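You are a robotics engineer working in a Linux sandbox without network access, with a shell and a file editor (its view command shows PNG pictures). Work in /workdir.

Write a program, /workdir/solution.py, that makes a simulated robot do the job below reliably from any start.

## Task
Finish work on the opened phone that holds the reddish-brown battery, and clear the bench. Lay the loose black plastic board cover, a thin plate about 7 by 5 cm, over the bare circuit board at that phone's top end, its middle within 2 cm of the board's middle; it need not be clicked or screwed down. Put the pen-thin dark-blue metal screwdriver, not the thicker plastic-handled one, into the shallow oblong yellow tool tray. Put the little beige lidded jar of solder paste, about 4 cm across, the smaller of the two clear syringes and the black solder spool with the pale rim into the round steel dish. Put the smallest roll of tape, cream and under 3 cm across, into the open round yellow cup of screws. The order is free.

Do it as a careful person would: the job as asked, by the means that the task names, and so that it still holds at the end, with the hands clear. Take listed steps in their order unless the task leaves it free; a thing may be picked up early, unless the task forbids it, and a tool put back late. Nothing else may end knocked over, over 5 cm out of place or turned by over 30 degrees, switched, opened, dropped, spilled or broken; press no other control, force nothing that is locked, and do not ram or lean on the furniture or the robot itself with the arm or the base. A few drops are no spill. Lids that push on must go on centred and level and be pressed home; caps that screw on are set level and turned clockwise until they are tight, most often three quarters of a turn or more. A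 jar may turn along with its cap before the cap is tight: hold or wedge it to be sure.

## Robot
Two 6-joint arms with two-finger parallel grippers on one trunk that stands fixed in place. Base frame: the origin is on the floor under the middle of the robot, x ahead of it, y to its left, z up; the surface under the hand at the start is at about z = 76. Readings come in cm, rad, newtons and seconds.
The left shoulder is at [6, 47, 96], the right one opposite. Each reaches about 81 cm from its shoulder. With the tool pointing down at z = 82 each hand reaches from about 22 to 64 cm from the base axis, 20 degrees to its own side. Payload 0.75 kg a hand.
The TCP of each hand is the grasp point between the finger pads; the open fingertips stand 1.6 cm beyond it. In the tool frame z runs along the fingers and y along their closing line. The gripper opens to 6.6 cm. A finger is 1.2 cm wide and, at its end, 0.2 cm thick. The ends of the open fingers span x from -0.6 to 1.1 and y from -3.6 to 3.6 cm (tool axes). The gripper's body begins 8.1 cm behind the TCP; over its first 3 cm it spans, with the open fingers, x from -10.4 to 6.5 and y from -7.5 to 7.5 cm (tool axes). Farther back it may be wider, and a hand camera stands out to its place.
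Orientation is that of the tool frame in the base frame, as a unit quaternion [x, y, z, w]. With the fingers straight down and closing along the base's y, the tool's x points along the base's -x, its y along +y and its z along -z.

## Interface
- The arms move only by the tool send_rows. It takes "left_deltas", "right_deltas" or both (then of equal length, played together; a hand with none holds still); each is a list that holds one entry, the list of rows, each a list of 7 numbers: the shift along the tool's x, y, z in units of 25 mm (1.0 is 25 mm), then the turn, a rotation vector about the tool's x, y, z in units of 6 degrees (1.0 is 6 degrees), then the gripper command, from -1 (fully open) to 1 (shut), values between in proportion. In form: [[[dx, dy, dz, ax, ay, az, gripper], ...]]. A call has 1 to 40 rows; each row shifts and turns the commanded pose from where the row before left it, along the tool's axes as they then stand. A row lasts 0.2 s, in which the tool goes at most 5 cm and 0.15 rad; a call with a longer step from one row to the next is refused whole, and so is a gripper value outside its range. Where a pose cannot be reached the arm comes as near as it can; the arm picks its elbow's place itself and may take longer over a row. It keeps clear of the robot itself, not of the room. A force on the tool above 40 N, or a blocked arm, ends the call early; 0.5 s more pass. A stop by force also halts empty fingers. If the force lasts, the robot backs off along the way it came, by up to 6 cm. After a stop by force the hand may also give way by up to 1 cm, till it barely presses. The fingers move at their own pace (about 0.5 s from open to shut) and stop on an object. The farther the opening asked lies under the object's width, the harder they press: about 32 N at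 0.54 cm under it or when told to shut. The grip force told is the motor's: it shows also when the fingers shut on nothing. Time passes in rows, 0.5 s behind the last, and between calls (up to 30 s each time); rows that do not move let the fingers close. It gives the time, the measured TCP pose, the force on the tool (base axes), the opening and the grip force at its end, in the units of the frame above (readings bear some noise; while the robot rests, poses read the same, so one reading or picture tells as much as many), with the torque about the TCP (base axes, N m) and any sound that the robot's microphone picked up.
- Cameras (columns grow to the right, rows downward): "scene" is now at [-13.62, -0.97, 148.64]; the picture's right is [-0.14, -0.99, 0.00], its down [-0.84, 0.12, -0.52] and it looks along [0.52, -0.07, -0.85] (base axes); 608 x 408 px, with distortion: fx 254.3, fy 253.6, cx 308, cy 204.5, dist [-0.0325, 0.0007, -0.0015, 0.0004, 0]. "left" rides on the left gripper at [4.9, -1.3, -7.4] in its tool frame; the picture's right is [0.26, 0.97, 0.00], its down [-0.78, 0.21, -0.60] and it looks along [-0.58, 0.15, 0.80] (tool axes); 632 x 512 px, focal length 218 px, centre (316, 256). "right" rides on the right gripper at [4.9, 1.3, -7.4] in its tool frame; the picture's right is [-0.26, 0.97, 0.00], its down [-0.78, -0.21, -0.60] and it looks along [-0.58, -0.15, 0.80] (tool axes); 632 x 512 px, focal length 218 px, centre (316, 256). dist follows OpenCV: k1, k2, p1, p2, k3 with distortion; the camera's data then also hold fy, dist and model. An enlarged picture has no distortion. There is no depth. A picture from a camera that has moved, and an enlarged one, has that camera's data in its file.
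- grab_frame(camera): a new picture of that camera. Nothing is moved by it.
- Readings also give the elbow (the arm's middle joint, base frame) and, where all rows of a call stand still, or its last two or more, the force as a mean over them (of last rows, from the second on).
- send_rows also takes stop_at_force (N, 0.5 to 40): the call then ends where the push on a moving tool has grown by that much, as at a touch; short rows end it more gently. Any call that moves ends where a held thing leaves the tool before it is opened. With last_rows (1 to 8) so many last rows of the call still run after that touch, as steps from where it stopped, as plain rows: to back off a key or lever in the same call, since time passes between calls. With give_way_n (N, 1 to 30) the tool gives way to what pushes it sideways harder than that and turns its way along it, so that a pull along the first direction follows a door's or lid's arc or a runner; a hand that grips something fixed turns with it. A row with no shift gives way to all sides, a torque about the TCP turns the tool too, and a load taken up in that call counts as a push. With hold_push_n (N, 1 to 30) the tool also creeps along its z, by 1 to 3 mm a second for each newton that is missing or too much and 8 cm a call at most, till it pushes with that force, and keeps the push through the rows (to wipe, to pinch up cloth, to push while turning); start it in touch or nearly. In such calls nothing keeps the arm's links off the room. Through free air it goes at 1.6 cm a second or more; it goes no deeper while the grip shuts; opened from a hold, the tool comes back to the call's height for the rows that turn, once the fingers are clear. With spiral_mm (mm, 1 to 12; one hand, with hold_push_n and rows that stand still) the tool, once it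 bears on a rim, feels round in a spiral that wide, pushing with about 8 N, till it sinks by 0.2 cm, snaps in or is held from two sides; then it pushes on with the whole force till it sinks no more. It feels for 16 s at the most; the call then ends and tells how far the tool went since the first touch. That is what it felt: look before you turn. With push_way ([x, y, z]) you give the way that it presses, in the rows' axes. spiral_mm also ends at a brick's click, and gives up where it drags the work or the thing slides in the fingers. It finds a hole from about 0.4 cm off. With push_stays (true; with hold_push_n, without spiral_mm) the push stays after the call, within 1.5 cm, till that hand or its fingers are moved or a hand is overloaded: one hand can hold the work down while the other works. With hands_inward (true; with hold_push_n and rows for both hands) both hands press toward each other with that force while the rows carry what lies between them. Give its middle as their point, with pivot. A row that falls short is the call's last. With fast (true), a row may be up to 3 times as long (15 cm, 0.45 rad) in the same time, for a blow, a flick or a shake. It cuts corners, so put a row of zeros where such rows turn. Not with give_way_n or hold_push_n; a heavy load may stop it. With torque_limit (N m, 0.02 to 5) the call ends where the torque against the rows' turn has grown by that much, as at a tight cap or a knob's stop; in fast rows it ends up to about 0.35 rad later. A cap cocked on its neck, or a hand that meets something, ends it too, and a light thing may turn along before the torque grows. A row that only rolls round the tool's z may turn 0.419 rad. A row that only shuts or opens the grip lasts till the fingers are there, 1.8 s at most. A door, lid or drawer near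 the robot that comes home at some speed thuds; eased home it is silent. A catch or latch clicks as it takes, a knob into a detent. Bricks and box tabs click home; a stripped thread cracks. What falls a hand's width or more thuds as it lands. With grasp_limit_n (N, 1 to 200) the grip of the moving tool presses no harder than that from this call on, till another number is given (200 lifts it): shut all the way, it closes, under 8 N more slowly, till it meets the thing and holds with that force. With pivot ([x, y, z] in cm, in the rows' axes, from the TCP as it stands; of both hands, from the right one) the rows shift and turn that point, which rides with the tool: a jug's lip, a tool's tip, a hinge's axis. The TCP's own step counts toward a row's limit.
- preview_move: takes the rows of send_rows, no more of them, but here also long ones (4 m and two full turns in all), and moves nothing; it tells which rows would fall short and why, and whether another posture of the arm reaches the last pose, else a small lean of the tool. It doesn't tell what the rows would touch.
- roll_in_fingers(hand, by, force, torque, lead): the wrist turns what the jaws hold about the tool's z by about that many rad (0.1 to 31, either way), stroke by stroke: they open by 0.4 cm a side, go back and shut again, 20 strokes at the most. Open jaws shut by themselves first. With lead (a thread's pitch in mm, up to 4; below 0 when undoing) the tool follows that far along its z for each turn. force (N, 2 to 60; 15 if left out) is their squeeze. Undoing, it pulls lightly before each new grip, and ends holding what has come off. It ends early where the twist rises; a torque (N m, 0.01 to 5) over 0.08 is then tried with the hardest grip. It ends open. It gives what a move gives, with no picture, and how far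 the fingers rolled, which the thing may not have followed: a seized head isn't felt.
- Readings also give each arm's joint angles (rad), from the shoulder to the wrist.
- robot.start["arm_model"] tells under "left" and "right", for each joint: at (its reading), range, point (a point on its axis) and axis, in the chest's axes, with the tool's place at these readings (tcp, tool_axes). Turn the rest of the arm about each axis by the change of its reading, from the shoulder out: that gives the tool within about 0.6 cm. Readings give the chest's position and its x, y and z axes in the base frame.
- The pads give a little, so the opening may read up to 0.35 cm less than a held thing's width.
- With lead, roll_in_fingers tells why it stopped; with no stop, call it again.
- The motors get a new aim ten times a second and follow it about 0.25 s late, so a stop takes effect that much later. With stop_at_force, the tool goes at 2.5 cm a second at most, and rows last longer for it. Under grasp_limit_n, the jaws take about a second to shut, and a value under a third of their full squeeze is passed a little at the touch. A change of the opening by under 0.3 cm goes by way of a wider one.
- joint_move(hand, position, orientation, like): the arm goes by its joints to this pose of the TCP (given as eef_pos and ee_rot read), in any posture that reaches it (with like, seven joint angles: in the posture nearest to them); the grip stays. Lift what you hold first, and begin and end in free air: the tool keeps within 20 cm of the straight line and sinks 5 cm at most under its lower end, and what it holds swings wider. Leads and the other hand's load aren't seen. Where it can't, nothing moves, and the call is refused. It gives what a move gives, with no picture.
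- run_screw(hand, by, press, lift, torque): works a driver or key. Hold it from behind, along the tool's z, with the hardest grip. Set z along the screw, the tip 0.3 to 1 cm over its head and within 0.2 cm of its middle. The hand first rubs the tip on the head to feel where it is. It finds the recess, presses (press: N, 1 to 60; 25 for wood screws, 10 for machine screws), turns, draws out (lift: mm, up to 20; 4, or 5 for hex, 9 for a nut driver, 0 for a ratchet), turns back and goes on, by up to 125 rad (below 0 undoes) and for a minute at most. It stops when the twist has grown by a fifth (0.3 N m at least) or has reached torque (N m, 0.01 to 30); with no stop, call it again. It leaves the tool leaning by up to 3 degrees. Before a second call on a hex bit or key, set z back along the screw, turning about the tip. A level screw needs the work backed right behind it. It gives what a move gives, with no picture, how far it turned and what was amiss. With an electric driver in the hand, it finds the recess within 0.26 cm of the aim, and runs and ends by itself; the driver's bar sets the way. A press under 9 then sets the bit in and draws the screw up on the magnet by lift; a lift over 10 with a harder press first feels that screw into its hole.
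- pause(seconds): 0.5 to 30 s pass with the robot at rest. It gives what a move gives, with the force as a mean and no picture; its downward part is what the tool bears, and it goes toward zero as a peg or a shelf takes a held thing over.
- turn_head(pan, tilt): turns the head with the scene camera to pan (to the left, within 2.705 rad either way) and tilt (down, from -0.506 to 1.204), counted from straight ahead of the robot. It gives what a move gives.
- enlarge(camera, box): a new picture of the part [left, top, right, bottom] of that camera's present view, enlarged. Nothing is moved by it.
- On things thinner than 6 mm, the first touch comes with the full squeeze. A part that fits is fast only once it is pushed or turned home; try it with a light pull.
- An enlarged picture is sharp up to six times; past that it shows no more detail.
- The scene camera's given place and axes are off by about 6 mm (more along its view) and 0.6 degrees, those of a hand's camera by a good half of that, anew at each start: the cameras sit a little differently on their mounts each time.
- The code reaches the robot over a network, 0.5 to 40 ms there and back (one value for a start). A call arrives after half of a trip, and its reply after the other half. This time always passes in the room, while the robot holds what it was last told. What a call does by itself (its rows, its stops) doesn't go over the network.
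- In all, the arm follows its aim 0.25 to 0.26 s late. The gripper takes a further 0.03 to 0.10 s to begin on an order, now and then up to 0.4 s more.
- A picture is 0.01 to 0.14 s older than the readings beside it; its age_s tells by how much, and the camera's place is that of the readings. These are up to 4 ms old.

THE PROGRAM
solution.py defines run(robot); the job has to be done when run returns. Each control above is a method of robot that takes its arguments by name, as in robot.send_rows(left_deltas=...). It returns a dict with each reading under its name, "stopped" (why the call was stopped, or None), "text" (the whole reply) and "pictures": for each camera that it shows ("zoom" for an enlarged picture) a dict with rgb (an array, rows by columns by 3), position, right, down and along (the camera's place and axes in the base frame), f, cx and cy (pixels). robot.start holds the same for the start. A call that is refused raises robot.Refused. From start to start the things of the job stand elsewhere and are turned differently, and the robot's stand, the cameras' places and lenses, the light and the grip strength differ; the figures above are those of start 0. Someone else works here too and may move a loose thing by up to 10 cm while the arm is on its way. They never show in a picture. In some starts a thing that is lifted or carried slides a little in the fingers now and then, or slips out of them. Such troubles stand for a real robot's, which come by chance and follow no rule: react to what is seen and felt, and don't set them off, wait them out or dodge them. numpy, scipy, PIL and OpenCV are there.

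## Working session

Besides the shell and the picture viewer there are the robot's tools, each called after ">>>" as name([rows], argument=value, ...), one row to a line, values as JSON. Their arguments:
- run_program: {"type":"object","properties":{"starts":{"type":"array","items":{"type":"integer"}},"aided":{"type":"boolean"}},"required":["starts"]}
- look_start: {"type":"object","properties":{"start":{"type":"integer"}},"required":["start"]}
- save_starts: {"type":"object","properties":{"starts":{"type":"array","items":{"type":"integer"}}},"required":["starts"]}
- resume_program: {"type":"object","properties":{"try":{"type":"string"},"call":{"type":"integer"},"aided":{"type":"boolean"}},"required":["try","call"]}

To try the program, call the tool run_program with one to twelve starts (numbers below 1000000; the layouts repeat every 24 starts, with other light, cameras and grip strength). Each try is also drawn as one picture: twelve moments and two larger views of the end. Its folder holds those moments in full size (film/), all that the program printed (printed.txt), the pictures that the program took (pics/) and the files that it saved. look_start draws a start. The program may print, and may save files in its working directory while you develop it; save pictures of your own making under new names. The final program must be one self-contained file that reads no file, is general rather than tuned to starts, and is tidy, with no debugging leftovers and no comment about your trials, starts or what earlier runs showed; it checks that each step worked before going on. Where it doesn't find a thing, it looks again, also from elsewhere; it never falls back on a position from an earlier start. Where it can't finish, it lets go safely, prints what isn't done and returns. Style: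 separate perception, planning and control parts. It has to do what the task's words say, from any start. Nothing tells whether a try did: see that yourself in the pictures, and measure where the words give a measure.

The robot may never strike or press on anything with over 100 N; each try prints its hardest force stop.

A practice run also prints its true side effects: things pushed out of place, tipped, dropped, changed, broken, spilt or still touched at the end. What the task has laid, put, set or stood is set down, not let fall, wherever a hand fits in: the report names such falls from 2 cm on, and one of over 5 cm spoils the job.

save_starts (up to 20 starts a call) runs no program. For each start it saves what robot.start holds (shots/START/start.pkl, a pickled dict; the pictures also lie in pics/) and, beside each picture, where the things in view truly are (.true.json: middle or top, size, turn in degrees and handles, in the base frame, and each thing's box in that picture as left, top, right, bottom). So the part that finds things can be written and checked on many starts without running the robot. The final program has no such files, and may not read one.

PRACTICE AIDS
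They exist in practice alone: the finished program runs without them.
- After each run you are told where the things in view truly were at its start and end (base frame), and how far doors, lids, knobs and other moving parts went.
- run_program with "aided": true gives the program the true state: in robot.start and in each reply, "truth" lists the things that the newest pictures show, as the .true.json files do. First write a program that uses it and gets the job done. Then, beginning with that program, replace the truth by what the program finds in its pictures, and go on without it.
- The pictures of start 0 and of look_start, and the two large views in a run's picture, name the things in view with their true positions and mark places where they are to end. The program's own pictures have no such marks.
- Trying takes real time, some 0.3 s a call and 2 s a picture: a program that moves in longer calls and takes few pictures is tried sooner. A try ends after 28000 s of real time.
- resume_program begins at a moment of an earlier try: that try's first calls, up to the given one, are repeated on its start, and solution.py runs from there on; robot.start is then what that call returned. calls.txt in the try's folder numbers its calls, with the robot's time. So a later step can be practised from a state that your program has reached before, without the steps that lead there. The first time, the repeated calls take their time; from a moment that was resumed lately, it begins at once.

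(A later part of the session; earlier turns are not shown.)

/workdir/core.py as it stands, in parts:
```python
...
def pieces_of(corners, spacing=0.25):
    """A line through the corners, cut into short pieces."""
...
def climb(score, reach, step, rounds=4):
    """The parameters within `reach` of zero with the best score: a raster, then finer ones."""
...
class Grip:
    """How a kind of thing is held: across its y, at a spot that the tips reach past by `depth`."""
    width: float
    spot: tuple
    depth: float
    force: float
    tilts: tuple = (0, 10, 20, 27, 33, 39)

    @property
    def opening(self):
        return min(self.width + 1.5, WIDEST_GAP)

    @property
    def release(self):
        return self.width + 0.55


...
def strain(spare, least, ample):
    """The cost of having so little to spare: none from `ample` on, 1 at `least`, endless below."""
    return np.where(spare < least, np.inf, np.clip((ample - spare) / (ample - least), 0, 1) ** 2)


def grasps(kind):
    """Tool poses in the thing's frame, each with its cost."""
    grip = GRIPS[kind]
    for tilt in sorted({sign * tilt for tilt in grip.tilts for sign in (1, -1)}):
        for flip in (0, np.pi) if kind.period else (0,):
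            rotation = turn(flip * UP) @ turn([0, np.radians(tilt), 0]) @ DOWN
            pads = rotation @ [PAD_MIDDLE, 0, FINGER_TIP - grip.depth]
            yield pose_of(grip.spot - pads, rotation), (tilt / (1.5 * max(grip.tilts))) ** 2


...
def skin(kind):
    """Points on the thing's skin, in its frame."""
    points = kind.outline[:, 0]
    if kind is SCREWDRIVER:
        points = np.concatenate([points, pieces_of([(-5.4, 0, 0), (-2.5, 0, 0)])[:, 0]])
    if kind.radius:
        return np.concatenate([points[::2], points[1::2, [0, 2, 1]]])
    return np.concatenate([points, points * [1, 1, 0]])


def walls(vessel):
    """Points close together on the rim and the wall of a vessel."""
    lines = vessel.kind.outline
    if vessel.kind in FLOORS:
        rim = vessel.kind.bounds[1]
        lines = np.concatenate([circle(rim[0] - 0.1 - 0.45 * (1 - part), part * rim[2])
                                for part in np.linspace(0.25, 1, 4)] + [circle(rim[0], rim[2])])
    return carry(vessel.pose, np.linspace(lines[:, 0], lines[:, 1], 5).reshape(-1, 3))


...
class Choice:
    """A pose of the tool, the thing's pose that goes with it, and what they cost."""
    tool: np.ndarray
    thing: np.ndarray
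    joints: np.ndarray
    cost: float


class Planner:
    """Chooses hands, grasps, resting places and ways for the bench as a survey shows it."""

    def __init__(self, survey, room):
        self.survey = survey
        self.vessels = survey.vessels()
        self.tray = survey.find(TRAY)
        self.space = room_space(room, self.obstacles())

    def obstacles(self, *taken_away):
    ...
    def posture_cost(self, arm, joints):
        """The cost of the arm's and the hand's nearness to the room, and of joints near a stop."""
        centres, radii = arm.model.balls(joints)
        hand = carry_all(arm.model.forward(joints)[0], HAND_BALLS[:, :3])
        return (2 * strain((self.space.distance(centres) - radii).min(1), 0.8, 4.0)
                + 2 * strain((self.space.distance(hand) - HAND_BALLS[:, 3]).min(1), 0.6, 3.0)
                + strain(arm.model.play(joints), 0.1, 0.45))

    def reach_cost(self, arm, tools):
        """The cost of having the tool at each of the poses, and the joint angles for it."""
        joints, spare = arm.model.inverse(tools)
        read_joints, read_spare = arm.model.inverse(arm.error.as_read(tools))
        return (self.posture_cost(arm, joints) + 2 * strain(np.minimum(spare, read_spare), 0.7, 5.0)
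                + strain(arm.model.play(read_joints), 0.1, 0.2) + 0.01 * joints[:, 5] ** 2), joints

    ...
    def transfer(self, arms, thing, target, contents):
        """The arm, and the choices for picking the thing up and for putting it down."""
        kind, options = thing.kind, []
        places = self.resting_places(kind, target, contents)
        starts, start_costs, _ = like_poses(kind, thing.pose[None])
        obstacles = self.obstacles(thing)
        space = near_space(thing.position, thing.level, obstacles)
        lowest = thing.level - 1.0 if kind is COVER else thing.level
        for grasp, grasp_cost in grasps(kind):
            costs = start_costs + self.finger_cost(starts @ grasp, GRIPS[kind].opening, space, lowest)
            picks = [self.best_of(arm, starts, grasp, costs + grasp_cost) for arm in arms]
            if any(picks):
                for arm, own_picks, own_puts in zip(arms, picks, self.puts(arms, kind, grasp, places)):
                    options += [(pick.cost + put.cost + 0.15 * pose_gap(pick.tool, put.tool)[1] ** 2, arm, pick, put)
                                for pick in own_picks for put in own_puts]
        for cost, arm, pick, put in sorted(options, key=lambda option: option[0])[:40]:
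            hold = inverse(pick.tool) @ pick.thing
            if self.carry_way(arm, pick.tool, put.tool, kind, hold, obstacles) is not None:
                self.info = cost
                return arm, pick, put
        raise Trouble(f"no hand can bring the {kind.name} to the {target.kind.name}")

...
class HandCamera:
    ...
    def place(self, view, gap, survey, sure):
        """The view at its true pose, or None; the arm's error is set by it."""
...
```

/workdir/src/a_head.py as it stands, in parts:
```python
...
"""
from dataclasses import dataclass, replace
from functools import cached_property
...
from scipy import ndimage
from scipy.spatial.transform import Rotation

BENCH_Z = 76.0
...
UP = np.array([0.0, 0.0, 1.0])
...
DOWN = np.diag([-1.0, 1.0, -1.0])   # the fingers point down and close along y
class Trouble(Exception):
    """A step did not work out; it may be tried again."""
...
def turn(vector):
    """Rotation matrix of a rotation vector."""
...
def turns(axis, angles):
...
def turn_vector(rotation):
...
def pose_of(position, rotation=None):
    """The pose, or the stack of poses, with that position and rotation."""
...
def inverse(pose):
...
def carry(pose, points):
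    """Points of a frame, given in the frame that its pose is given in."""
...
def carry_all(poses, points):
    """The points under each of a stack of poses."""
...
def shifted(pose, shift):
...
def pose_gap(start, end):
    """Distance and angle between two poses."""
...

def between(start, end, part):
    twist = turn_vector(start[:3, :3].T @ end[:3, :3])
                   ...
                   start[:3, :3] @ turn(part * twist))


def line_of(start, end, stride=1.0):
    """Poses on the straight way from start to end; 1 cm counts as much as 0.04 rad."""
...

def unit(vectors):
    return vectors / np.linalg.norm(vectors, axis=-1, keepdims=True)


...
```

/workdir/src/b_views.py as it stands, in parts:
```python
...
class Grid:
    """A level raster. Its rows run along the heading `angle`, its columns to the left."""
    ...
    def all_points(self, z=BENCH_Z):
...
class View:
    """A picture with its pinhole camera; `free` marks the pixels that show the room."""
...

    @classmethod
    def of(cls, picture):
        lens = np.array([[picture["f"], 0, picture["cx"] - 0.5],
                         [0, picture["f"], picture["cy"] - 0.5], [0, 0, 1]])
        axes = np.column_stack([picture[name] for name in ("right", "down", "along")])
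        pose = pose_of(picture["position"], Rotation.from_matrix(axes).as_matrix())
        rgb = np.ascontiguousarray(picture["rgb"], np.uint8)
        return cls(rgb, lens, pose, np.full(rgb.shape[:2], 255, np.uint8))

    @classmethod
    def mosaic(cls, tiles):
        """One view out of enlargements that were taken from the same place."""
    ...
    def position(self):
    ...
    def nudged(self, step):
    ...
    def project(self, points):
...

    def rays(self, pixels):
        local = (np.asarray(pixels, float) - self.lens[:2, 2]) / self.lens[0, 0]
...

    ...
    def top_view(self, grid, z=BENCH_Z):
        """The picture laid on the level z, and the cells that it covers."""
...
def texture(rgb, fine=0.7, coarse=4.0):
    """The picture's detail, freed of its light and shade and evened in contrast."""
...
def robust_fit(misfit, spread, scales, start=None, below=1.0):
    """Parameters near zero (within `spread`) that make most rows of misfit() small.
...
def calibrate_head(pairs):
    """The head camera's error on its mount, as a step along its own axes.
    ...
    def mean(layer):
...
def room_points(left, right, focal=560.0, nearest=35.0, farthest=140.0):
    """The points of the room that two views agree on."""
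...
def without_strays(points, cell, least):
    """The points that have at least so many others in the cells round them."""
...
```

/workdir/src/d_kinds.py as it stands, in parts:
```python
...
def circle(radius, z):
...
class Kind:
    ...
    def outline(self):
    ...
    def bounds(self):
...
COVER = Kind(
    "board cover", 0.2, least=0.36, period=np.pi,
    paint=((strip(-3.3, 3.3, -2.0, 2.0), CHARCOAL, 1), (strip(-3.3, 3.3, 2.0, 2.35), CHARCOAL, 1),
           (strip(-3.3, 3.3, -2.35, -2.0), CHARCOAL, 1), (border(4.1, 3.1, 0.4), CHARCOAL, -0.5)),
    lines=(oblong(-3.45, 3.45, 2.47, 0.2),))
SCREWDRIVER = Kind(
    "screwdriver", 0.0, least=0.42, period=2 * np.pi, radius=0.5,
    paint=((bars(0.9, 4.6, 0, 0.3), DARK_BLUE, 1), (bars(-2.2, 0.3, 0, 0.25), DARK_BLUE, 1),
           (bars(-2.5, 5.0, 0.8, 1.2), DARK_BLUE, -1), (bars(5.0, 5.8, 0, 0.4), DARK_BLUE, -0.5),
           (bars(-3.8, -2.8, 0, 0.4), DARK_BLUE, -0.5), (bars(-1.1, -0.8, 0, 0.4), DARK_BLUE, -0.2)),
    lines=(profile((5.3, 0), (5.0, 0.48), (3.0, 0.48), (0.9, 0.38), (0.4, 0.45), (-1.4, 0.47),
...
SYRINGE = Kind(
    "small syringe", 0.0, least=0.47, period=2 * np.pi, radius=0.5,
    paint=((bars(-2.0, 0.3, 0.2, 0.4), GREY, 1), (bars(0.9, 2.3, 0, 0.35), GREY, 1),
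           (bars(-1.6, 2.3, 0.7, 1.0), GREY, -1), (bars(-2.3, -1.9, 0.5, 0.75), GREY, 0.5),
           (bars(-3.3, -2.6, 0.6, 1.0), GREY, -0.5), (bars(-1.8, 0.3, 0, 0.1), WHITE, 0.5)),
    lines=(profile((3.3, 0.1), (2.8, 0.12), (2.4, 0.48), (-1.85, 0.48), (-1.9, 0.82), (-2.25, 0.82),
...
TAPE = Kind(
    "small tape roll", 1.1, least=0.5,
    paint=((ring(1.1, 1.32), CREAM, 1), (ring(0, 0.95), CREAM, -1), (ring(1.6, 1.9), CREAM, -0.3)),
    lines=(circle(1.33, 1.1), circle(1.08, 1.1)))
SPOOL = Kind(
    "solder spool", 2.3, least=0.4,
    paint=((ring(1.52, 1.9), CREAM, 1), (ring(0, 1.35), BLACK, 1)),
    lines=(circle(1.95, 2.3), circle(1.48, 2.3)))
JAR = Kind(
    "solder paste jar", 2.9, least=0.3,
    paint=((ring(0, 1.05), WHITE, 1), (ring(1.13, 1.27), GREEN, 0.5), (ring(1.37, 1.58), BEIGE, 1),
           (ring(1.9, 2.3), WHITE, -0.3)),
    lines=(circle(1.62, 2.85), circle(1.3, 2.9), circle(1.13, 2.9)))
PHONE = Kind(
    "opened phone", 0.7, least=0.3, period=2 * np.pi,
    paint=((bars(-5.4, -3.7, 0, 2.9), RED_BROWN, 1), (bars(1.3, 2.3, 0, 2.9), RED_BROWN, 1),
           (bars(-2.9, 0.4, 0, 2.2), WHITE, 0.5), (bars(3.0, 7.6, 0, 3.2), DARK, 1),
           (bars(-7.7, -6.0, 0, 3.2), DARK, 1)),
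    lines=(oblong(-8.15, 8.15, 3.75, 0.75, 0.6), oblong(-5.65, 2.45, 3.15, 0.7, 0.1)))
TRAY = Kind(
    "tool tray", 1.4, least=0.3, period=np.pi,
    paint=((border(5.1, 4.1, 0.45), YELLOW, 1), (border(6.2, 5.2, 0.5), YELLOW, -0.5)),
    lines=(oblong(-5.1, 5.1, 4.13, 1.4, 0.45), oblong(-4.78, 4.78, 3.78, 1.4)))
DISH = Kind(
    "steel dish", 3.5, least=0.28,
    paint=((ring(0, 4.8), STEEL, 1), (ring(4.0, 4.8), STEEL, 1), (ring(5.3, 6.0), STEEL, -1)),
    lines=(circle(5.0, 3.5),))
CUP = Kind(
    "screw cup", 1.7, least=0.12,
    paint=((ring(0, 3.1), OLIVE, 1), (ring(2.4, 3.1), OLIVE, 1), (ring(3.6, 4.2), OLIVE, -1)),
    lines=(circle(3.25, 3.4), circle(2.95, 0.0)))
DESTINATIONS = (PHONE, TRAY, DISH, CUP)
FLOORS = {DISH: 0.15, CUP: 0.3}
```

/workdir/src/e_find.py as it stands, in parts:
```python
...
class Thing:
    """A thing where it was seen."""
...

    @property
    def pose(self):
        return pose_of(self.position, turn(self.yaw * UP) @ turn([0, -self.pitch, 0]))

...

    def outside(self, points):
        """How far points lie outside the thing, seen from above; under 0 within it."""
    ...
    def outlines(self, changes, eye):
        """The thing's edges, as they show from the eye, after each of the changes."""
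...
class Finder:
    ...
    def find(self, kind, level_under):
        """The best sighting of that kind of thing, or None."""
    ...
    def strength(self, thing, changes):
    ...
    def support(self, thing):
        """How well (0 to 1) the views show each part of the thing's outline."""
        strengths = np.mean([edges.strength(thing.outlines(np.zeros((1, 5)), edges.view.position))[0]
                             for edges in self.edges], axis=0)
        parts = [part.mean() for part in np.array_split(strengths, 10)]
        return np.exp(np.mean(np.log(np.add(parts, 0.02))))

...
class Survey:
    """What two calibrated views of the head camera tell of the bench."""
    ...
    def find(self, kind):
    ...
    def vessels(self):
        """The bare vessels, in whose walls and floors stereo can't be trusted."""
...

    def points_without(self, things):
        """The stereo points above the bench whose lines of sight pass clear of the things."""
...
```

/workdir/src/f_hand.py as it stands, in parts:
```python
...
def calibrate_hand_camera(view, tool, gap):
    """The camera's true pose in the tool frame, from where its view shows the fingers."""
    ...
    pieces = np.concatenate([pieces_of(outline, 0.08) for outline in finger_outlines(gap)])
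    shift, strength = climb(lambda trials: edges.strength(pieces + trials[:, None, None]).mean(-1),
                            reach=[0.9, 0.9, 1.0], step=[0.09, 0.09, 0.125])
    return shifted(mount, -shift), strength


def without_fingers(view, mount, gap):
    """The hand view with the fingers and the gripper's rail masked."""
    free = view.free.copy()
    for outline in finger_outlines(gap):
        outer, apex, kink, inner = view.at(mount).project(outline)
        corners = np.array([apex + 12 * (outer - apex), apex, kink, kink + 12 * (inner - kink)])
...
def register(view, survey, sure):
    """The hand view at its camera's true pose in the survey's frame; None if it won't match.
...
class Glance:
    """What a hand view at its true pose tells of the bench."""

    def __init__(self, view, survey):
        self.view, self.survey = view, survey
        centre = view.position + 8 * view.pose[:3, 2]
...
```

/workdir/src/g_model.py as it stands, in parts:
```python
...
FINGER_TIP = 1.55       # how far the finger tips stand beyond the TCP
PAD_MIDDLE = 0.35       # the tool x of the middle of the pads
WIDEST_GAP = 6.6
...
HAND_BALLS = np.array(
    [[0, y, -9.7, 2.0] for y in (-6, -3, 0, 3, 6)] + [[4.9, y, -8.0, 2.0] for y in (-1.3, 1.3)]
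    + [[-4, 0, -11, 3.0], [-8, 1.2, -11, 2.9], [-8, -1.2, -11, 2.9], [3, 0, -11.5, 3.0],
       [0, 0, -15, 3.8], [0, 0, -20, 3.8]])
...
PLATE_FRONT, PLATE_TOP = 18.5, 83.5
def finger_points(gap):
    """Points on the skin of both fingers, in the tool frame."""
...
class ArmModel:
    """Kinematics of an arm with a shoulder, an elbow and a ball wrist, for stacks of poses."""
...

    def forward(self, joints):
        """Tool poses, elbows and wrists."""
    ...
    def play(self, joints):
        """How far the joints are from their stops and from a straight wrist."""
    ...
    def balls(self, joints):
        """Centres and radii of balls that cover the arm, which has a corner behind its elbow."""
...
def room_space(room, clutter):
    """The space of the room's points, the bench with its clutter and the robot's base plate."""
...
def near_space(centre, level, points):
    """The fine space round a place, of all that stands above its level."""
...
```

```bash
cd /workdir && cp -r src src_old1 && python3 - <<'E'
import re
def sub(path, old, new, count=1):
    s=open(path).read(); assert old in s,(path,old); open(path,'w').write(s.replace(old,new,count))
sub('src/a_head.py',"from dataclasses import dataclass, replace","from copy import copy\nfrom dataclasses import dataclass, replace")
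sub('src/a_head.py','''def between(start, end, part):''','''def nearest_of(poses, pose):
    return np.argmin(np.linalg.norm(poses[:, :3, 3] - pose[:3, 3], axis=1))


def between(start, end, part):''')
sub('src/a_head.py','''def unit(vectors):''','''def lines_through(*poses, stride=1.0):
    lines = [line_of(start, end, stride)[1:] for start, end in zip(poses[:-1], poses[1:])]
    return np.concatenate([[poses[0]], *lines])


def unit(vectors):''')
sub('src/b_views.py','''    def rays(self, pixels):''','''    def shows(self, points):
        columns, rows = np.rint(self.project(points)).astype(int).T
        height, width = self.free.shape
        inside = (columns >= 0) & (columns < width) & (rows >= 0) & (rows < height)
        return inside & (self.free[rows * inside, columns * inside] > 0)

    def without(self, points):
        """The view with the body masked that the points span."""
        free = self.free.copy()
        cv2.fillConvexPoly(free, cv2.convexHull(np.rint(self.project(points)).astype(np.int32)), 0)
        return replace(self, free=free)

    def rays(self, pixels):''')
sub('src/d_kinds.py',"FLOORS = {DISH: 0.15, CUP: 0.3}","FLOORS = {DISH: 0.15, CUP: 0.5}   # how high the floors of the deep vessels lie")
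sub('src/e_find.py','''    @property
    def pose(self):
        return pose_of(self.position, turn(self.yaw * UP)''','''    @classmethod
    def at(cls, kind, pose):
        along = pose[:3, 0]
        pitch = np.arcsin(along[2]) if kind.radius else 0.0
        return cls(kind, pose[:3, 3], np.arctan2(along[1], along[0]), pitch)

    @property
    def pose(self):
        return pose_of(self.position, turn(self.yaw * UP)''')
sub('src/e_find.py','''        """How well (0 to 1) the views show each part of the thing's outline."""
        strengths = np.mean([edges.strength(thing.outlines(np.zeros((1, 5)), edges.view.position))[0]
                             for edges in self.edges], axis=0)
        parts = [part.mean() for part in np.array_split(strengths, 10)]
''','''        """How well (0 to 1) the views show each part of the thing's outline that isn't masked."""
        strengths, shown = 0, True
        for edges in self.edges:
            pieces = thing.outlines(np.zeros((1, 5)), edges.view.position)
            strengths = strengths + edges.strength(pieces)[0] / len(self.edges)
            shown = shown & edges.view.shows(pieces[0].mean(1))
        if shown.mean() < 0.25:
            return 0.0
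        parts = [part.mean() for part in np.array_split(strengths[shown], 10)]
''')
sub('src/e_find.py','''    def points_without(self, things):''','''    def is_unchanged(self, earlier, thing):
        """Whether the thing's place looks as it did in the earlier survey."""
        grid = Grid(thing.position, [thing.kind.reach + 1] * 2, 0.1)
        inside = thing.outside(grid.all_points()) < 0.2
        z = thing.position[2] + thing.kind.face
        now, then = (texture(survey.view.top_view(grid, z)[0], 1.5, 8.0)[inside]
                     for survey in (self, earlier))
        return np.corrcoef(now, then)[0, 1] > 0.7

    def points_without(self, things):''')
sub('src/f_hand.py','''    shift, strength = climb(''','''    shift, _ = climb(''')
sub('src/f_hand.py','''                            reach=[0.9, 0.9, 1.0], step=[0.09, 0.09, 0.125])
    return shifted(mount, -shift), strength''','''                     reach=[0.9, 0.9, 1.0], step=[0.09, 0.09, 0.125])
    return shifted(mount, -shift)''')
sub('src/g_model.py','''    def forward(self, joints):''','''    def corrected(self, error):
        """The model with its joints' zeros off by error[:6] and its shoulder by error[6:]."""
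        model = copy(self)
        model.at, model.shoulder = self.at - error[:6], self.shoulder + error[6:]
        return model

    def fitted(self, joints, poses):
        """The model, corrected so that it gives the tool's true poses at these joint readings."""
        trust = np.linspace(1.0, 0.4, len(poses))[::-1, None]

        def misfit(error):
            fits = self.corrected(error).forward(joints)[0]
            twists = turn_vector(fits[:, :3, :3] @ poses[:, :3, :3].transpose(0, 2, 1))
            return trust * np.hstack([fits[:, :3, 3] - poses[:, :3, 3], 15 * twists])

        spread = np.repeat([0.05, 0.5], [6, 3])
        return self.corrected(robust_fit(misfit, spread, (3, 1, 0.3, 0.1)))

    def forward(self, joints):''')
E
cat > src/h_plan.py <<'E'
# ======================================================================================
# Planning: grasps, resting places and ways
# ======================================================================================

@dataclass(frozen=True)
class Grip:
    """How a kind of thing is held: across its y, at a spot that the tips reach past by `depth`."""
    width: float
    spot: tuple
    depth: float
    force: float
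    tilts: tuple = (0, 10, 20, 27, 33, 39)

    @property
    def opening(self):
        return min(self.width + 1.5, WIDEST_GAP)

    @property
    def release(self):
        return self.width + 0.55

    def fits(self, gap):
        return self.width - 0.5 < gap < self.width + 0.4


GRIPS = {
    COVER: Grip(5.0, (0, 0, 0.1), 0.2, 12, tilts=(0, 10)),
    SCREWDRIVER: Grip(0.9, (1.5, 0, 0), 0.33, 15, tilts=(0, 10, 20, 30)),
    SYRINGE: Grip(0.95, (0.2, 0, 0), 0.33, 12, tilts=(0, 10, 20, 30)),
    TAPE: Grip(2.66, (0, 0, 0.85), 0.4, 10),
    SPOOL: Grip(4.05, (0, 0, 2.1), 0.65, 15),
    JAR: Grip(3.4, (0, 0, 2.4), 0.6, 15),
}
BOARD_MIDDLE = np.array([5.1, 0.0, 0.7])   # in the phone's frame
OVER_RIM = 0.5     # how far over the board the cover is let go, so that the tips clear the rim
HOVER = 5.0        # how far over a thing the hand stops to look
CARRY_GAP = 1.3    # how far over all below a thing is carried


def strain(spare, least, ample):
    """The cost of having so little to spare: none from `ample` on, 1 at `least`, endless below."""
    return np.where(spare < least, np.inf, np.clip((ample - spare) / (ample - least), 0, 1) ** 2)


def grasps(kind):
    """Tool poses in the thing's frame, each with its cost."""
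    grip = GRIPS[kind]
    for tilt in sorted({sign * tilt for tilt in grip.tilts for sign in (1, -1)}):
        for flip in (0, np.pi) if kind.period else (0,):
            rotation = turn(flip * UP) @ turn([0, np.radians(tilt), 0]) @ DOWN
            pads = rotation @ [PAD_MIDDLE, 0, FINGER_TIP - grip.depth]
            yield pose_of(grip.spot - pads, rotation), (tilt / (1.5 * max(grip.tilts))) ** 2


def skin(kind):
    """Points on the thing's skin, in its frame."""
    points = kind.outline[:, 0]
    if kind is SCREWDRIVER:
        points = np.concatenate([points, pieces_of([(-5.4, 0, 0), (-2.5, 0, 0)])[:, 0]])
    if kind.radius:
        return np.concatenate([points[::2], points[1::2, [0, 2, 1]]])
    return np.concatenate([points, points * [1, 1, 0]])


def body(thing):
    """Points all through a thing."""
    shells = [skin(thing.kind) * [part, part, 1] for part in np.linspace(0.3, 1, 8)]
    return carry(thing.pose, np.concatenate(shells))


def walls(vessel):
    """Points close together on the rim and the wall of a vessel."""
    lines = vessel.kind.outline
    if vessel.kind in FLOORS:
        radius, _, height = vessel.kind.bounds[1]
        lines = np.concatenate([circle(radius - 0.1 - 0.45 * (1 - part), part * height)
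                                for part in np.linspace(0.25, 1, 4)] + [circle(radius, height)])
    return carry(vessel.pose, np.linspace(lines[:, 0], lines[:, 1], 5).reshape(-1, 3))


def park_pose(arm):
    """Where a hand waits: beside the trunk, out of the head's view of the bench."""
    side = np.sign(arm.model.shoulder[1])
    return pose_of((3, 26 * side, 104), turn(-1.7 * side * UP) @ DOWN)


def joint_way(model, poses):
    """Joint angles that lead evenly through the poses."""
    stops = model.inverse(np.array(poses))[0]
    return np.concatenate([np.linspace(here, there, int(np.abs(there - here).max() / 0.03) + 2)
                           for here, there in zip(stops[:-1], stops[1:])])


@dataclass(frozen=True)
class Places:
    """Poses that a thing has or may be given, their costs, and what is round them."""
    poses: np.ndarray
    costs: np.ndarray
    space: Space
    level: float   # the lowest z for the finger tips

    def spun(self, kind):
        """The places, with each pose turned in all ways that leave the thing as it is."""
        if kind.radius:
            angles = np.radians([-20, -10, 0, 10, 20])
            spins, costs = turns([1, 0, 0], angles), 2.5 * angles ** 2
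        else:
            angles = np.arange(0, 2 * np.pi, kind.period or np.radians(12))
            spins, costs = turns(UP, angles), 0 * angles
        poses = self.poses[:, None] @ pose_of(np.zeros(3), spins)
        return replace(self, poses=poses.reshape(-1, 4, 4),
                       costs=np.add.outer(self.costs, costs).ravel())

    def gripped(self, grasp, gap):
        """The costs, with that of the fingers' nearness to what is round them."""
        points = carry_all(self.poses @ grasp, finger_points(gap))
        return (self.costs + 2 * strain(self.space.distance(points).min(1), 0.12, 0.6)
                + 0.3 * strain(points[..., 2].min(1) - self.level, -0.1, 0.1))


@dataclass(frozen=True)
class Choice:
    """A pose of the tool, the thing's pose that goes with it, and what they cost."""
    tool: np.ndarray
    thing: np.ndarray
    cost: float


@dataclass(frozen=True)
class Plan:
    """Which arm brings a thing to its target, and how it picks it up and puts it down."""
    arm: object
    thing: Thing
    target: Thing
    pick: Choice
    put: Choice


class Planner:
    """Chooses hands, grasps, resting places and ways for the bench as a survey shows it."""

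    def __init__(self, survey, room):
        self.survey = survey
        self.vessels = survey.vessels()
        self.tray = survey.find(TRAY)
        self.space = room_space(room, self.obstacles())

    def obstacles(self, *taken_away):
        rims = [walls(vessel) for vessel in self.vessels + [self.tray] if vessel is not None]
        return np.concatenate([self.survey.points_without([*self.vessels, *taken_away])] + rims)

    def posture_cost(self, model, joints):
        """The cost of the arm's and the hand's nearness to the room, and of joints near a stop."""
        centres, radii = model.balls(joints)
        hand = carry_all(model.forward(joints)[0], HAND_BALLS[:, :3])
        return (2 * strain((self.space.distance(centres) - radii).min(1), 0.8, 4.0)
                + 2 * strain((self.space.distance(hand) - HAND_BALLS[:, 3]).min(1), 0.6, 3.0)
                + strain(model.play(joints), 0.1, 0.45))

    def reach_cost(self, model, tools):
        """The cost of having the tool at each of the poses, and the joint angles for it."""
        joints, spare = model.inverse(tools)
        cost = self.posture_cost(model, joints) + 2 * strain(spare, 0.7, 5.0)
        return cost + 0.01 * joints[:, 5] ** 2, joints

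    def best_of(self, model, poses, grasp, costs, count=6):
        """The cheapest few of a thing's poses for an arm, each with another roll of the wrist."""
        order = np.argsort(costs)[:1500]
        order = order[np.isfinite(costs[order])]
        if not len(order):
            return []
        poses, tools = poses[order], poses[order] @ grasp
        low, joints = self.reach_cost(model, tools)
        high, _ = self.reach_cost(model, shifted(tools, HOVER * UP))
        totals = costs[order] + 0.7 * low + 0.3 * high
        ranks = np.argsort(totals)
        _, firsts = np.unique(np.rint(joints[ranks, 5] / 0.5), return_index=True)
        return [Choice(tools[index], poses[index], totals[index])
                for index in ranks[np.sort(firsts)[:count]] if np.isfinite(totals[index])]

    def over_board(self, phone):
        """Places for the cover; it shuns the side on which something lies against the phone."""
        offsets = np.linspace(-0.7, 0.7, 15)
        middles = BOARD_MIDDLE + OVER_RIM * UP + np.outer(offsets, [0, 1, 0])
        poses = phone.pose @ pose_of(middles, turn(np.pi / 2 * UP))
        beside = self.obstacles(phone)
        beside = beside[beside[:, 2] > phone.level + BOARD_MIDDLE[2]] + OVER_RIM * UP
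        space = near_space(poses[0, :3, 3], phone.level, beside)
        clearances = space.distance(carry_all(poses, skin(COVER))).min(1)
        costs = 3 * strain(clearances, 0.0, 2.0) + 0.5 * offsets ** 2
        return Places(poses, costs, space, phone.level)

    def inside(self, kind, vessel, contents):
        """Places on the floor of a vessel, clear of its wall and of its contents."""
        points = [self.survey.points_without(self.vessels + [vessel]), walls(vessel)]
        points += [body(thing) for thing in contents]
        if vessel.kind is TRAY:
            floor = self.survey.points[vessel.outside(self.survey.points) < -1.0, 2]
            level = np.percentile(floor, 75) if len(floor) else vessel.level + 0.8
            step, spin = 0.15, 0.04
        else:
            rim = vessel.level + vessel.kind.bounds[1][2]
            around = Grid(vessel.position, (7, 7), 0.12).all_points(rim)
            points.append(around[np.abs(vessel.outside(around) - 0.8) < 0.8])
            level, step, spin = vessel.level + FLOORS[vessel.kind], 0.3, 0.2
        space = near_space(vessel.position, level - 0.2, np.concatenate(points))
        spots = Grid(vessel.position, [vessel.kind.reach] * 2, step).all_points(level + kind.radius)
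        spots = spots[vessel.outside(spots) < -0.8 * min(kind.reach, 4 if step < 0.2 else 2.5)]
        yaws = np.arange(0, kind.period or 0.1, spin)
        poses = pose_of(spots[:, None], turns(UP, yaws)).reshape(-1, 4, 4)
        costs = 2 * strain(space.distance(carry_all(poses, skin(kind))).min(1), 0.1, 0.55)
        return Places(poses[np.isfinite(costs)], costs[np.isfinite(costs)], space, level)

    @staticmethod
    def crowding(kind, places, dish, needed):
        """The cost of leaving hardly a round of that radius free on the dish's floor."""
        floor = Grid(dish.position, (3, 3), 0.3).all_points(places.level + 0.5).reshape(-1, 3)
        floor = floor[dish.outside(floor) < -1.5]
        free = places.space.distance(floor)
        left = [np.minimum(free, Thing.at(kind, pose).outside(floor)).max() for pose in places.poses]
        return 2 * strain(np.array(left), needed, needed + 0.5)

    def resting_places(self, kind, target, contents):
        """The places in which the thing may be let go at its target."""
        if target.kind is PHONE:
            return self.over_board(target).spun(kind)
        places = self.inside(kind, target, contents)
        costs = places.costs
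        if target.kind is DISH and len(contents) < 2:
            costs = costs + self.crowding(kind, places, target, 1.75 if contents else 2.5)
        best = np.argsort(costs)[:1200 if kind.period else 300]
        poses, costs = places.poses[best], costs[best]
        if target.kind is CUP:   # the fingers fit only part of the way in
            drops = np.array([0, 0.5, 1.0, 1.5])
            poses = np.concatenate([shifted(poses, drop * UP) for drop in drops])
            costs = np.concatenate([costs + 0.2 * drop ** 2 for drop in drops])
        return replace(places, poses=poses, costs=costs).spun(kind)

    def plan(self, arms, thing, target, contents, shunned):
        """The best plan for the thing; tool poses like the shunned ones cost more."""
        kind, grip, options = thing.kind, GRIPS[thing.kind], []
        space = near_space(thing.position, thing.level, self.obstacles(thing))
        level = thing.level - 1.0 if kind is COVER else thing.level
        starts = Places(thing.pose[None], np.zeros(1), space, level).spun(kind)
        ends = self.resting_places(kind, target, contents)
        for grasp, grasp_cost in grasps(kind):
            costs = grasp_cost + starts.gripped(grasp, grip.opening)
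            for tool in shunned:
                costs += [pose_gap(pose @ grasp, tool)[1] < 0.4 for pose in starts.poses]
            picks = [self.best_of(arm.model, starts.poses, grasp, costs) for arm in arms]
            costs = ends.gripped(grasp, grip.release) if any(picks) else None
            for arm, own_picks in zip(arms, picks):
                puts = self.best_of(arm.model, ends.poses, grasp, costs) if own_picks else []
                options += [Plan(arm, thing, target, *pair) for pair in product(own_picks, puts)]
        options.sort(key=lambda plan: plan.pick.cost + plan.put.cost
                     + 0.15 * pose_gap(plan.pick.tool, plan.put.tool)[1] ** 2)
        for plan in options[:40]:
            hold = inverse(plan.pick.tool) @ plan.pick.thing
            if self.carry_way(plan, plan.pick.tool, hold) is not None:
                return plan
        raise Trouble(f"no hand can bring the {kind.name} to the {target.kind.name}")

    def carry_way(self, plan, start, hold):
        """Tool poses that lift a held thing just over all on its way and bring it over its place.

        `hold` is the thing's pose in the tool frame. None if there is no such way.
        """
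        kind, obstacles = plan.thing.kind, self.obstacles(plan.thing)
        load = np.concatenate([carry(hold, skin(kind)), finger_points(GRIPS[kind].width)[::10]])
        way = line_of(start, plan.put.thing @ inverse(hold))
        swept = carry_all(way, load)
        lowest = swept[..., 2].min(1)
        passed = KDTree(swept[..., :2].reshape(-1, 2)).query(
            obstacles[:, :2], distance_upper_bound=1.6)[0] < 1.6
        top = np.sort(obstacles[passed, 2])[-8:-7].max(initial=BENCH_Z)
        height = max(top + CARRY_GAP, lowest[[0, -1]].max() + 2.0)
        for extra in (0, 1.5, 3, 6):
            raised = shifted(way, np.outer(height + extra - lowest, UP))
            poses = np.concatenate([line_of(start, raised[0]), raised[1:]])
            costs, joints = self.reach_cost(plan.arm.model, poses)
            if np.all(np.isfinite(costs[2:])) and np.abs(np.diff(joints, axis=0)).max() < 0.5:
                return poses
        return None

    def free_way(self, model, start, end):
        """The clearest way for an empty hand, as tool poses, and whether it is quite clear."""
        lower = min(start, end, key=lambda pose: pose[2, 3])
        detours = [[pose_of((PLATE_FRONT + 10, y, BENCH_Z + 16), lower[:3, :3])]
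                   for y in (-10, 0, 10)]
        ways = []
        for rise, detour in product((2, 5, 10, 15), [[], *detours]):
            first, last = (shifted(pose, rise * UP * (pose[2, 3] < BENCH_Z + 20))
                           for pose in (start, end))
            joints = joint_way(model, [start, first, *detour, last, end])
            poses = model.forward(joints)[0]
            fingers = self.space.distance(carry_all(poses, finger_points(WIDEST_GAP)[::5])).min(1)
            costs = self.posture_cost(model, joints) + strain(fingers, 1.0, 5.0)
            for stop in (start, end):
                costs[np.linalg.norm(poses[:, :3, 3] - stop[:3, 3], axis=1) < 2] = 0
            blocked = np.isinf(costs)
            cost = 10 * blocked.sum() + costs[~blocked].max() + 0.003 * len(poses)
            ways.append((cost, poses, not blocked.any()))
        return min(ways, key=lambda way: way[0])[1:]


E
sed -i 's/^from scipy.spatial.transform import Rotation/from scipy.spatial import KDTree\nfrom scipy.spatial.transform import Rotation/' src/a_head.py
cat > src/i_control.py <<'E'
# ======================================================================================
# Control: the arms and the cameras
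# ======================================================================================

# How far a command must lead each joint to make it turn against its friction.
FRICTION = np.array([2.5, 19.0, 6.0, 2.5, 3.5, 3.0]) / 1000
# Turns of the joints that are too small to be worth making.
NEGLIGIBLE = np.array([0.8, 0.8, 0.8, 1.6, 1.6, 3.2]) / 1000


def paced(way, pace):
    """Poses along a way, one for each row, at up to `pace` cm (or 0.04 rad for each) a row."""
    gaps = [pose_gap(here, there) for here, there in zip(way[:-1], way[1:])]
    marks = np.cumsum([0] + [max(distance, angle / 0.04, 1e-6) for distance, angle in gaps])
    poses, done = [], 0.0
    while done < marks[-1]:
        done += min(pace, 0.5 + done, 0.15 + 0.5 * (marks[-1] - done))
        index = min(np.searchsorted(marks, done), len(way) - 1)
        part = min((done - marks[index - 1]) / (marks[index] - marks[index - 1]), 1)
        poses.append(between(way[index - 1], way[index], part))
    return np.array(poses)


def call(robot, control, **arguments):
    """The reply of one of the robot's controls."""
    try:
        return getattr(robot, control)(**arguments)
    except robot.Refused as refusal:
        raise Trouble(f"{control} was refused: {refusal}") from refusal


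class Arm:
    """Moves one arm to true poses, in spite of the give and the friction in its joints.

    `nominal` is the arm as its readings have it, `model` the arm as its camera has found it.
    """

    def __init__(self, robot, name):
        start = robot.start
        self.robot, self.name, self.reply = robot, name, start
        chest = pose_of(start["chest position"], np.transpose(start["chest axes"]))
        self.nominal = self.model = ArmModel(start["arm_model"][name], chest)
        self.bias = np.zeros(6)
        self.grip, self.force = -1.0, 200
        self.command = None

    def reading(self, name):
        return self.reply[f"{self.name}_{name}"]

    @property
    def read_pose(self):
        rotation = Rotation.from_quat(self.reading("ee_rot")).as_matrix()
        return pose_of(self.reading("eef_pos"), rotation)

    @property
    def joints(self):
        return self.nominal.inverse(self.read_pose)[0]

    @property
    def pose(self):
        return self.model.forward(self.joints)[0]

    @property
    def gap(self):
        return self.reading("finger_gap")

    def command_for(self, joints, ways=0):
        """The command that brings the joints to these angles when they come turning these ways."""
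        reach = np.linalg.norm((self.nominal.forward(joints)[2] - self.nominal.shoulder)[:2])
        sag = self.bias + [0, -0.00054 * reach, -0.006, 0, 0, 0]
        return self.nominal.forward(joints + sag + ways * FRICTION)[0]

    def take_up_command(self):
        """Gives the arm a known command, which leaves it where it stands."""
        goal = self.command_for(self.joints)
        self.reply = call(self.robot, "joint_move", hand=self.name, position=goal[:3, 3].tolist(),
                          orientation=Rotation.from_matrix(goal[:3, :3]).as_quat().tolist(),
                          like=list(self.reading("joint angles")))
        self.command = goal

    def send(self, commands):
        """Runs a row for each commanded pose, and more rows where they lie far apart."""
        if self.command is None:
            self.take_up_command()
        poses = lines_through(self.command, *commands, stride=3.5)[1:]
        for part in np.array_split(poses, (len(poses) - 1) // 40 + 1):
            steps = np.linalg.inv([self.command, *part[:-1]]) @ part
            rows = np.column_stack([steps[:, :3, 3] / 2.5,
                                    np.degrees(turn_vector(steps[:, :3, :3])) / 6,
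                                    np.full(len(steps), self.grip)])
            self.reply = call(self.robot, "send_rows", grasp_limit_n=self.force,
                              **{f"{self.name}_deltas": [rows.tolist()]})
            self.command = None if self.reply["stopped"] else part[-1]
            if self.reply["stopped"]:
                raise Trouble(f"the {self.name} arm stopped: {self.reply['stopped']}")

    def follow(self, way, pace, touching=False):
        """Goes through true poses at up to `pace` cm a row, starting and ending softly."""
        aims, spare = self.model.inverse(paced(way, pace))
        if spare.min() < 0.05 or self.model.play(aims).min() < 0:
            raise Trouble(f"the {self.name} hand's way is out of reach")
        held, ways, commands = self.joints, np.zeros(6), []
        for aim in aims:
            turning = np.abs(aim - held) > NEGLIGIBLE
            ways = np.where(turning, np.sign(aim - held), ways)
            if not commands:   # the friction is taken up before the hand sets off
                commands.append(self.command_for(held, ways))
            held = np.where(turning, aim, held)
            commands.append(self.command_for(held, ways))
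        self.send(commands)
        if not touching:
            self.bias += 0.25 * np.abs(ways) * np.clip(held - self.joints, -0.01, 0.01)

    def move(self, *goals, pace=1.0, touching=False):
        self.follow(lines_through(self.pose, *goals, stride=0.5), pace, touching)

    def is_at(self, goal, within):
        distance, angle = pose_gap(self.pose, goal)
        return distance < within and angle < 0.1 * within

    def settle(self, goal, within=0.16):
        """Goes on till the readings show the hand at the goal; for free air only."""
        for _ in range(3):
            if not self.is_at(goal, within):
                self.move(goal)
        if not self.is_at(goal, 4 * within):
            raise Trouble(f"the {self.name} hand does not get to its goal")

    def set_gap(self, gap, force=200, pressing=False):
        """Works the fingers; unless the hand is to go on pressing, its joints are eased."""
        self.grip, self.force = float(np.clip(1 - 2 * gap / WIDEST_GAP, -1, 1)), force
        self.send([self.command if pressing else self.command_for(self.joints)] * 3)


class HandCamera:
    """Looks through a hand's camera, and so learns where the arm truly is."""

    def __init__(self, robot, arm):
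        self.robot, self.arm = robot, arm
        view = View.of(robot.start["pictures"][arm.name])
        self.given_mount = inverse(arm.read_pose) @ view.pose
        self.mount = calibrate_hand_camera(view, arm.read_pose, arm.gap)
        self.fixes = []   # joint readings, each with the tool's true pose

    def take(self):
        name = self.arm.name
        return View.of(call(self.robot, "grab_frame", camera=name)["pictures"][name])

    def look(self, survey, load=None):
        """A glance at the bench; `load` is the skin of a held thing, in the tool frame."""
        arm, view = self.arm, self.take()
        joints = arm.nominal.inverse(view.pose @ inverse(self.given_mount))[0]
        whole = without_fingers(view.at(self.mount), arm.gap)
        masked = whole if load is None else whole.without(load)
        expected = masked.at(arm.model.forward(joints)[0] @ self.mount)
        known = len(self.fixes) >= 2
        view = register(expected, survey, True) if known else None
        view = view or register(expected, survey, False)
        if view is not None and (not known or pose_gap(view.pose, expected.pose)[0] < 2.0):
            self.fixes = self.fixes[-11:] + [(joints, view.pose @ inverse(self.mount))]
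            arm.model = arm.nominal.fitted(*map(np.array, zip(*self.fixes)))
        elif not known:
            raise Trouble(f"the {arm.name} hand's view does not match the bench")
        pose = arm.model.forward(joints)[0] @ self.mount
        return Glance(masked.at(pose), whole.at(pose), survey)


class Head:
    """Takes enlarged pictures from several pans, whose parallax gives depth."""

    def __init__(self, robot):
        self.robot, self.error = robot, None

    def view(self, pan, tilt, area=None):
        """A sharp view of the points of an area, or of all that the camera shows."""
        call(self.robot, "turn_head", pan=pan, tilt=tilt)
        whole = View.of(call(self.robot, "grab_frame", camera="scene")["pictures"]["scene"])
        low, high = bounds = np.array([(0, 0), whole.free.shape[::-1]])
        if area is not None:
            pixels = np.clip(whole.project(area), *bounds)
            low, high = pixels.min(0), pixels.max(0)
        size, tiles = (high - low) / 2, []
        for cell in np.ndindex(2, 2):
            box = np.clip([low + size * cell - 3, low + size * cell + size + 3], *bounds)
            box = np.rint(box).astype(int).ravel().tolist()
            tiles.append(call(self.robot, "enlarge", camera="scene", box=box)["pictures"]["zoom"])
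        return View.mosaic([View.of(tile) for tile in tiles])

    def bench_pair(self, pans=(0.55, -0.55), tilt=0.93):
        area = [[x, y, BENCH_Z] for x in (22, 65) for y in (-30, 30)]
        return [self.view(pan, tilt, area) for pan in pans]

    def first_look(self):
        """The points of the room and a survey of the bench; the camera is calibrated by both."""
        views = [self.view(pan, 0.62) for pan in (0.75, 0.0, -0.75)]
        pairs = [self.bench_pair(), views[:2], views[1:]]
        self.error = calibrate_head(pairs)
        bench, *room = [[view.nudged(self.error) for view in pair] for pair in pairs]
        points = np.concatenate([room_points(*pair) for pair in room])
        return without_strays(points, 1.0, 40), Survey(*bench)

    def survey(self, *aim):
        return Survey(*[view.nudged(self.error) for view in self.bench_pair(*aim)])


E
python3 - <<'E'
def sub(path, old, new, count=1):
    s=open(path).read(); assert old in s,(path,old); open(path,'w').write(s.replace(old,new,count))
p='/workdir/src/f_hand.py'
sub(p,'''def without_fingers(view, mount, gap):
    """The hand view with the fingers and the gripper's rail masked."""''','''def without_fingers(view, gap):
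    """A hand view, given in the tool frame, with the fingers and the gripper's rail masked."""''')
sub(p,"view.at(mount).project(outline)","view.project(outline)")
sub(p,'''    """What a hand view at its true pose tells of the bench."""

    def __init__(self, view, survey):
        self.view, self.survey = view, survey''','''    """What a hand view at its true pose tells; `whole` also shows the thing in the fingers."""

    def __init__(self, view, whole, survey):
        self.view, self.whole, self.survey = view, whole, survey''')
E
```

```text
(no output)
```

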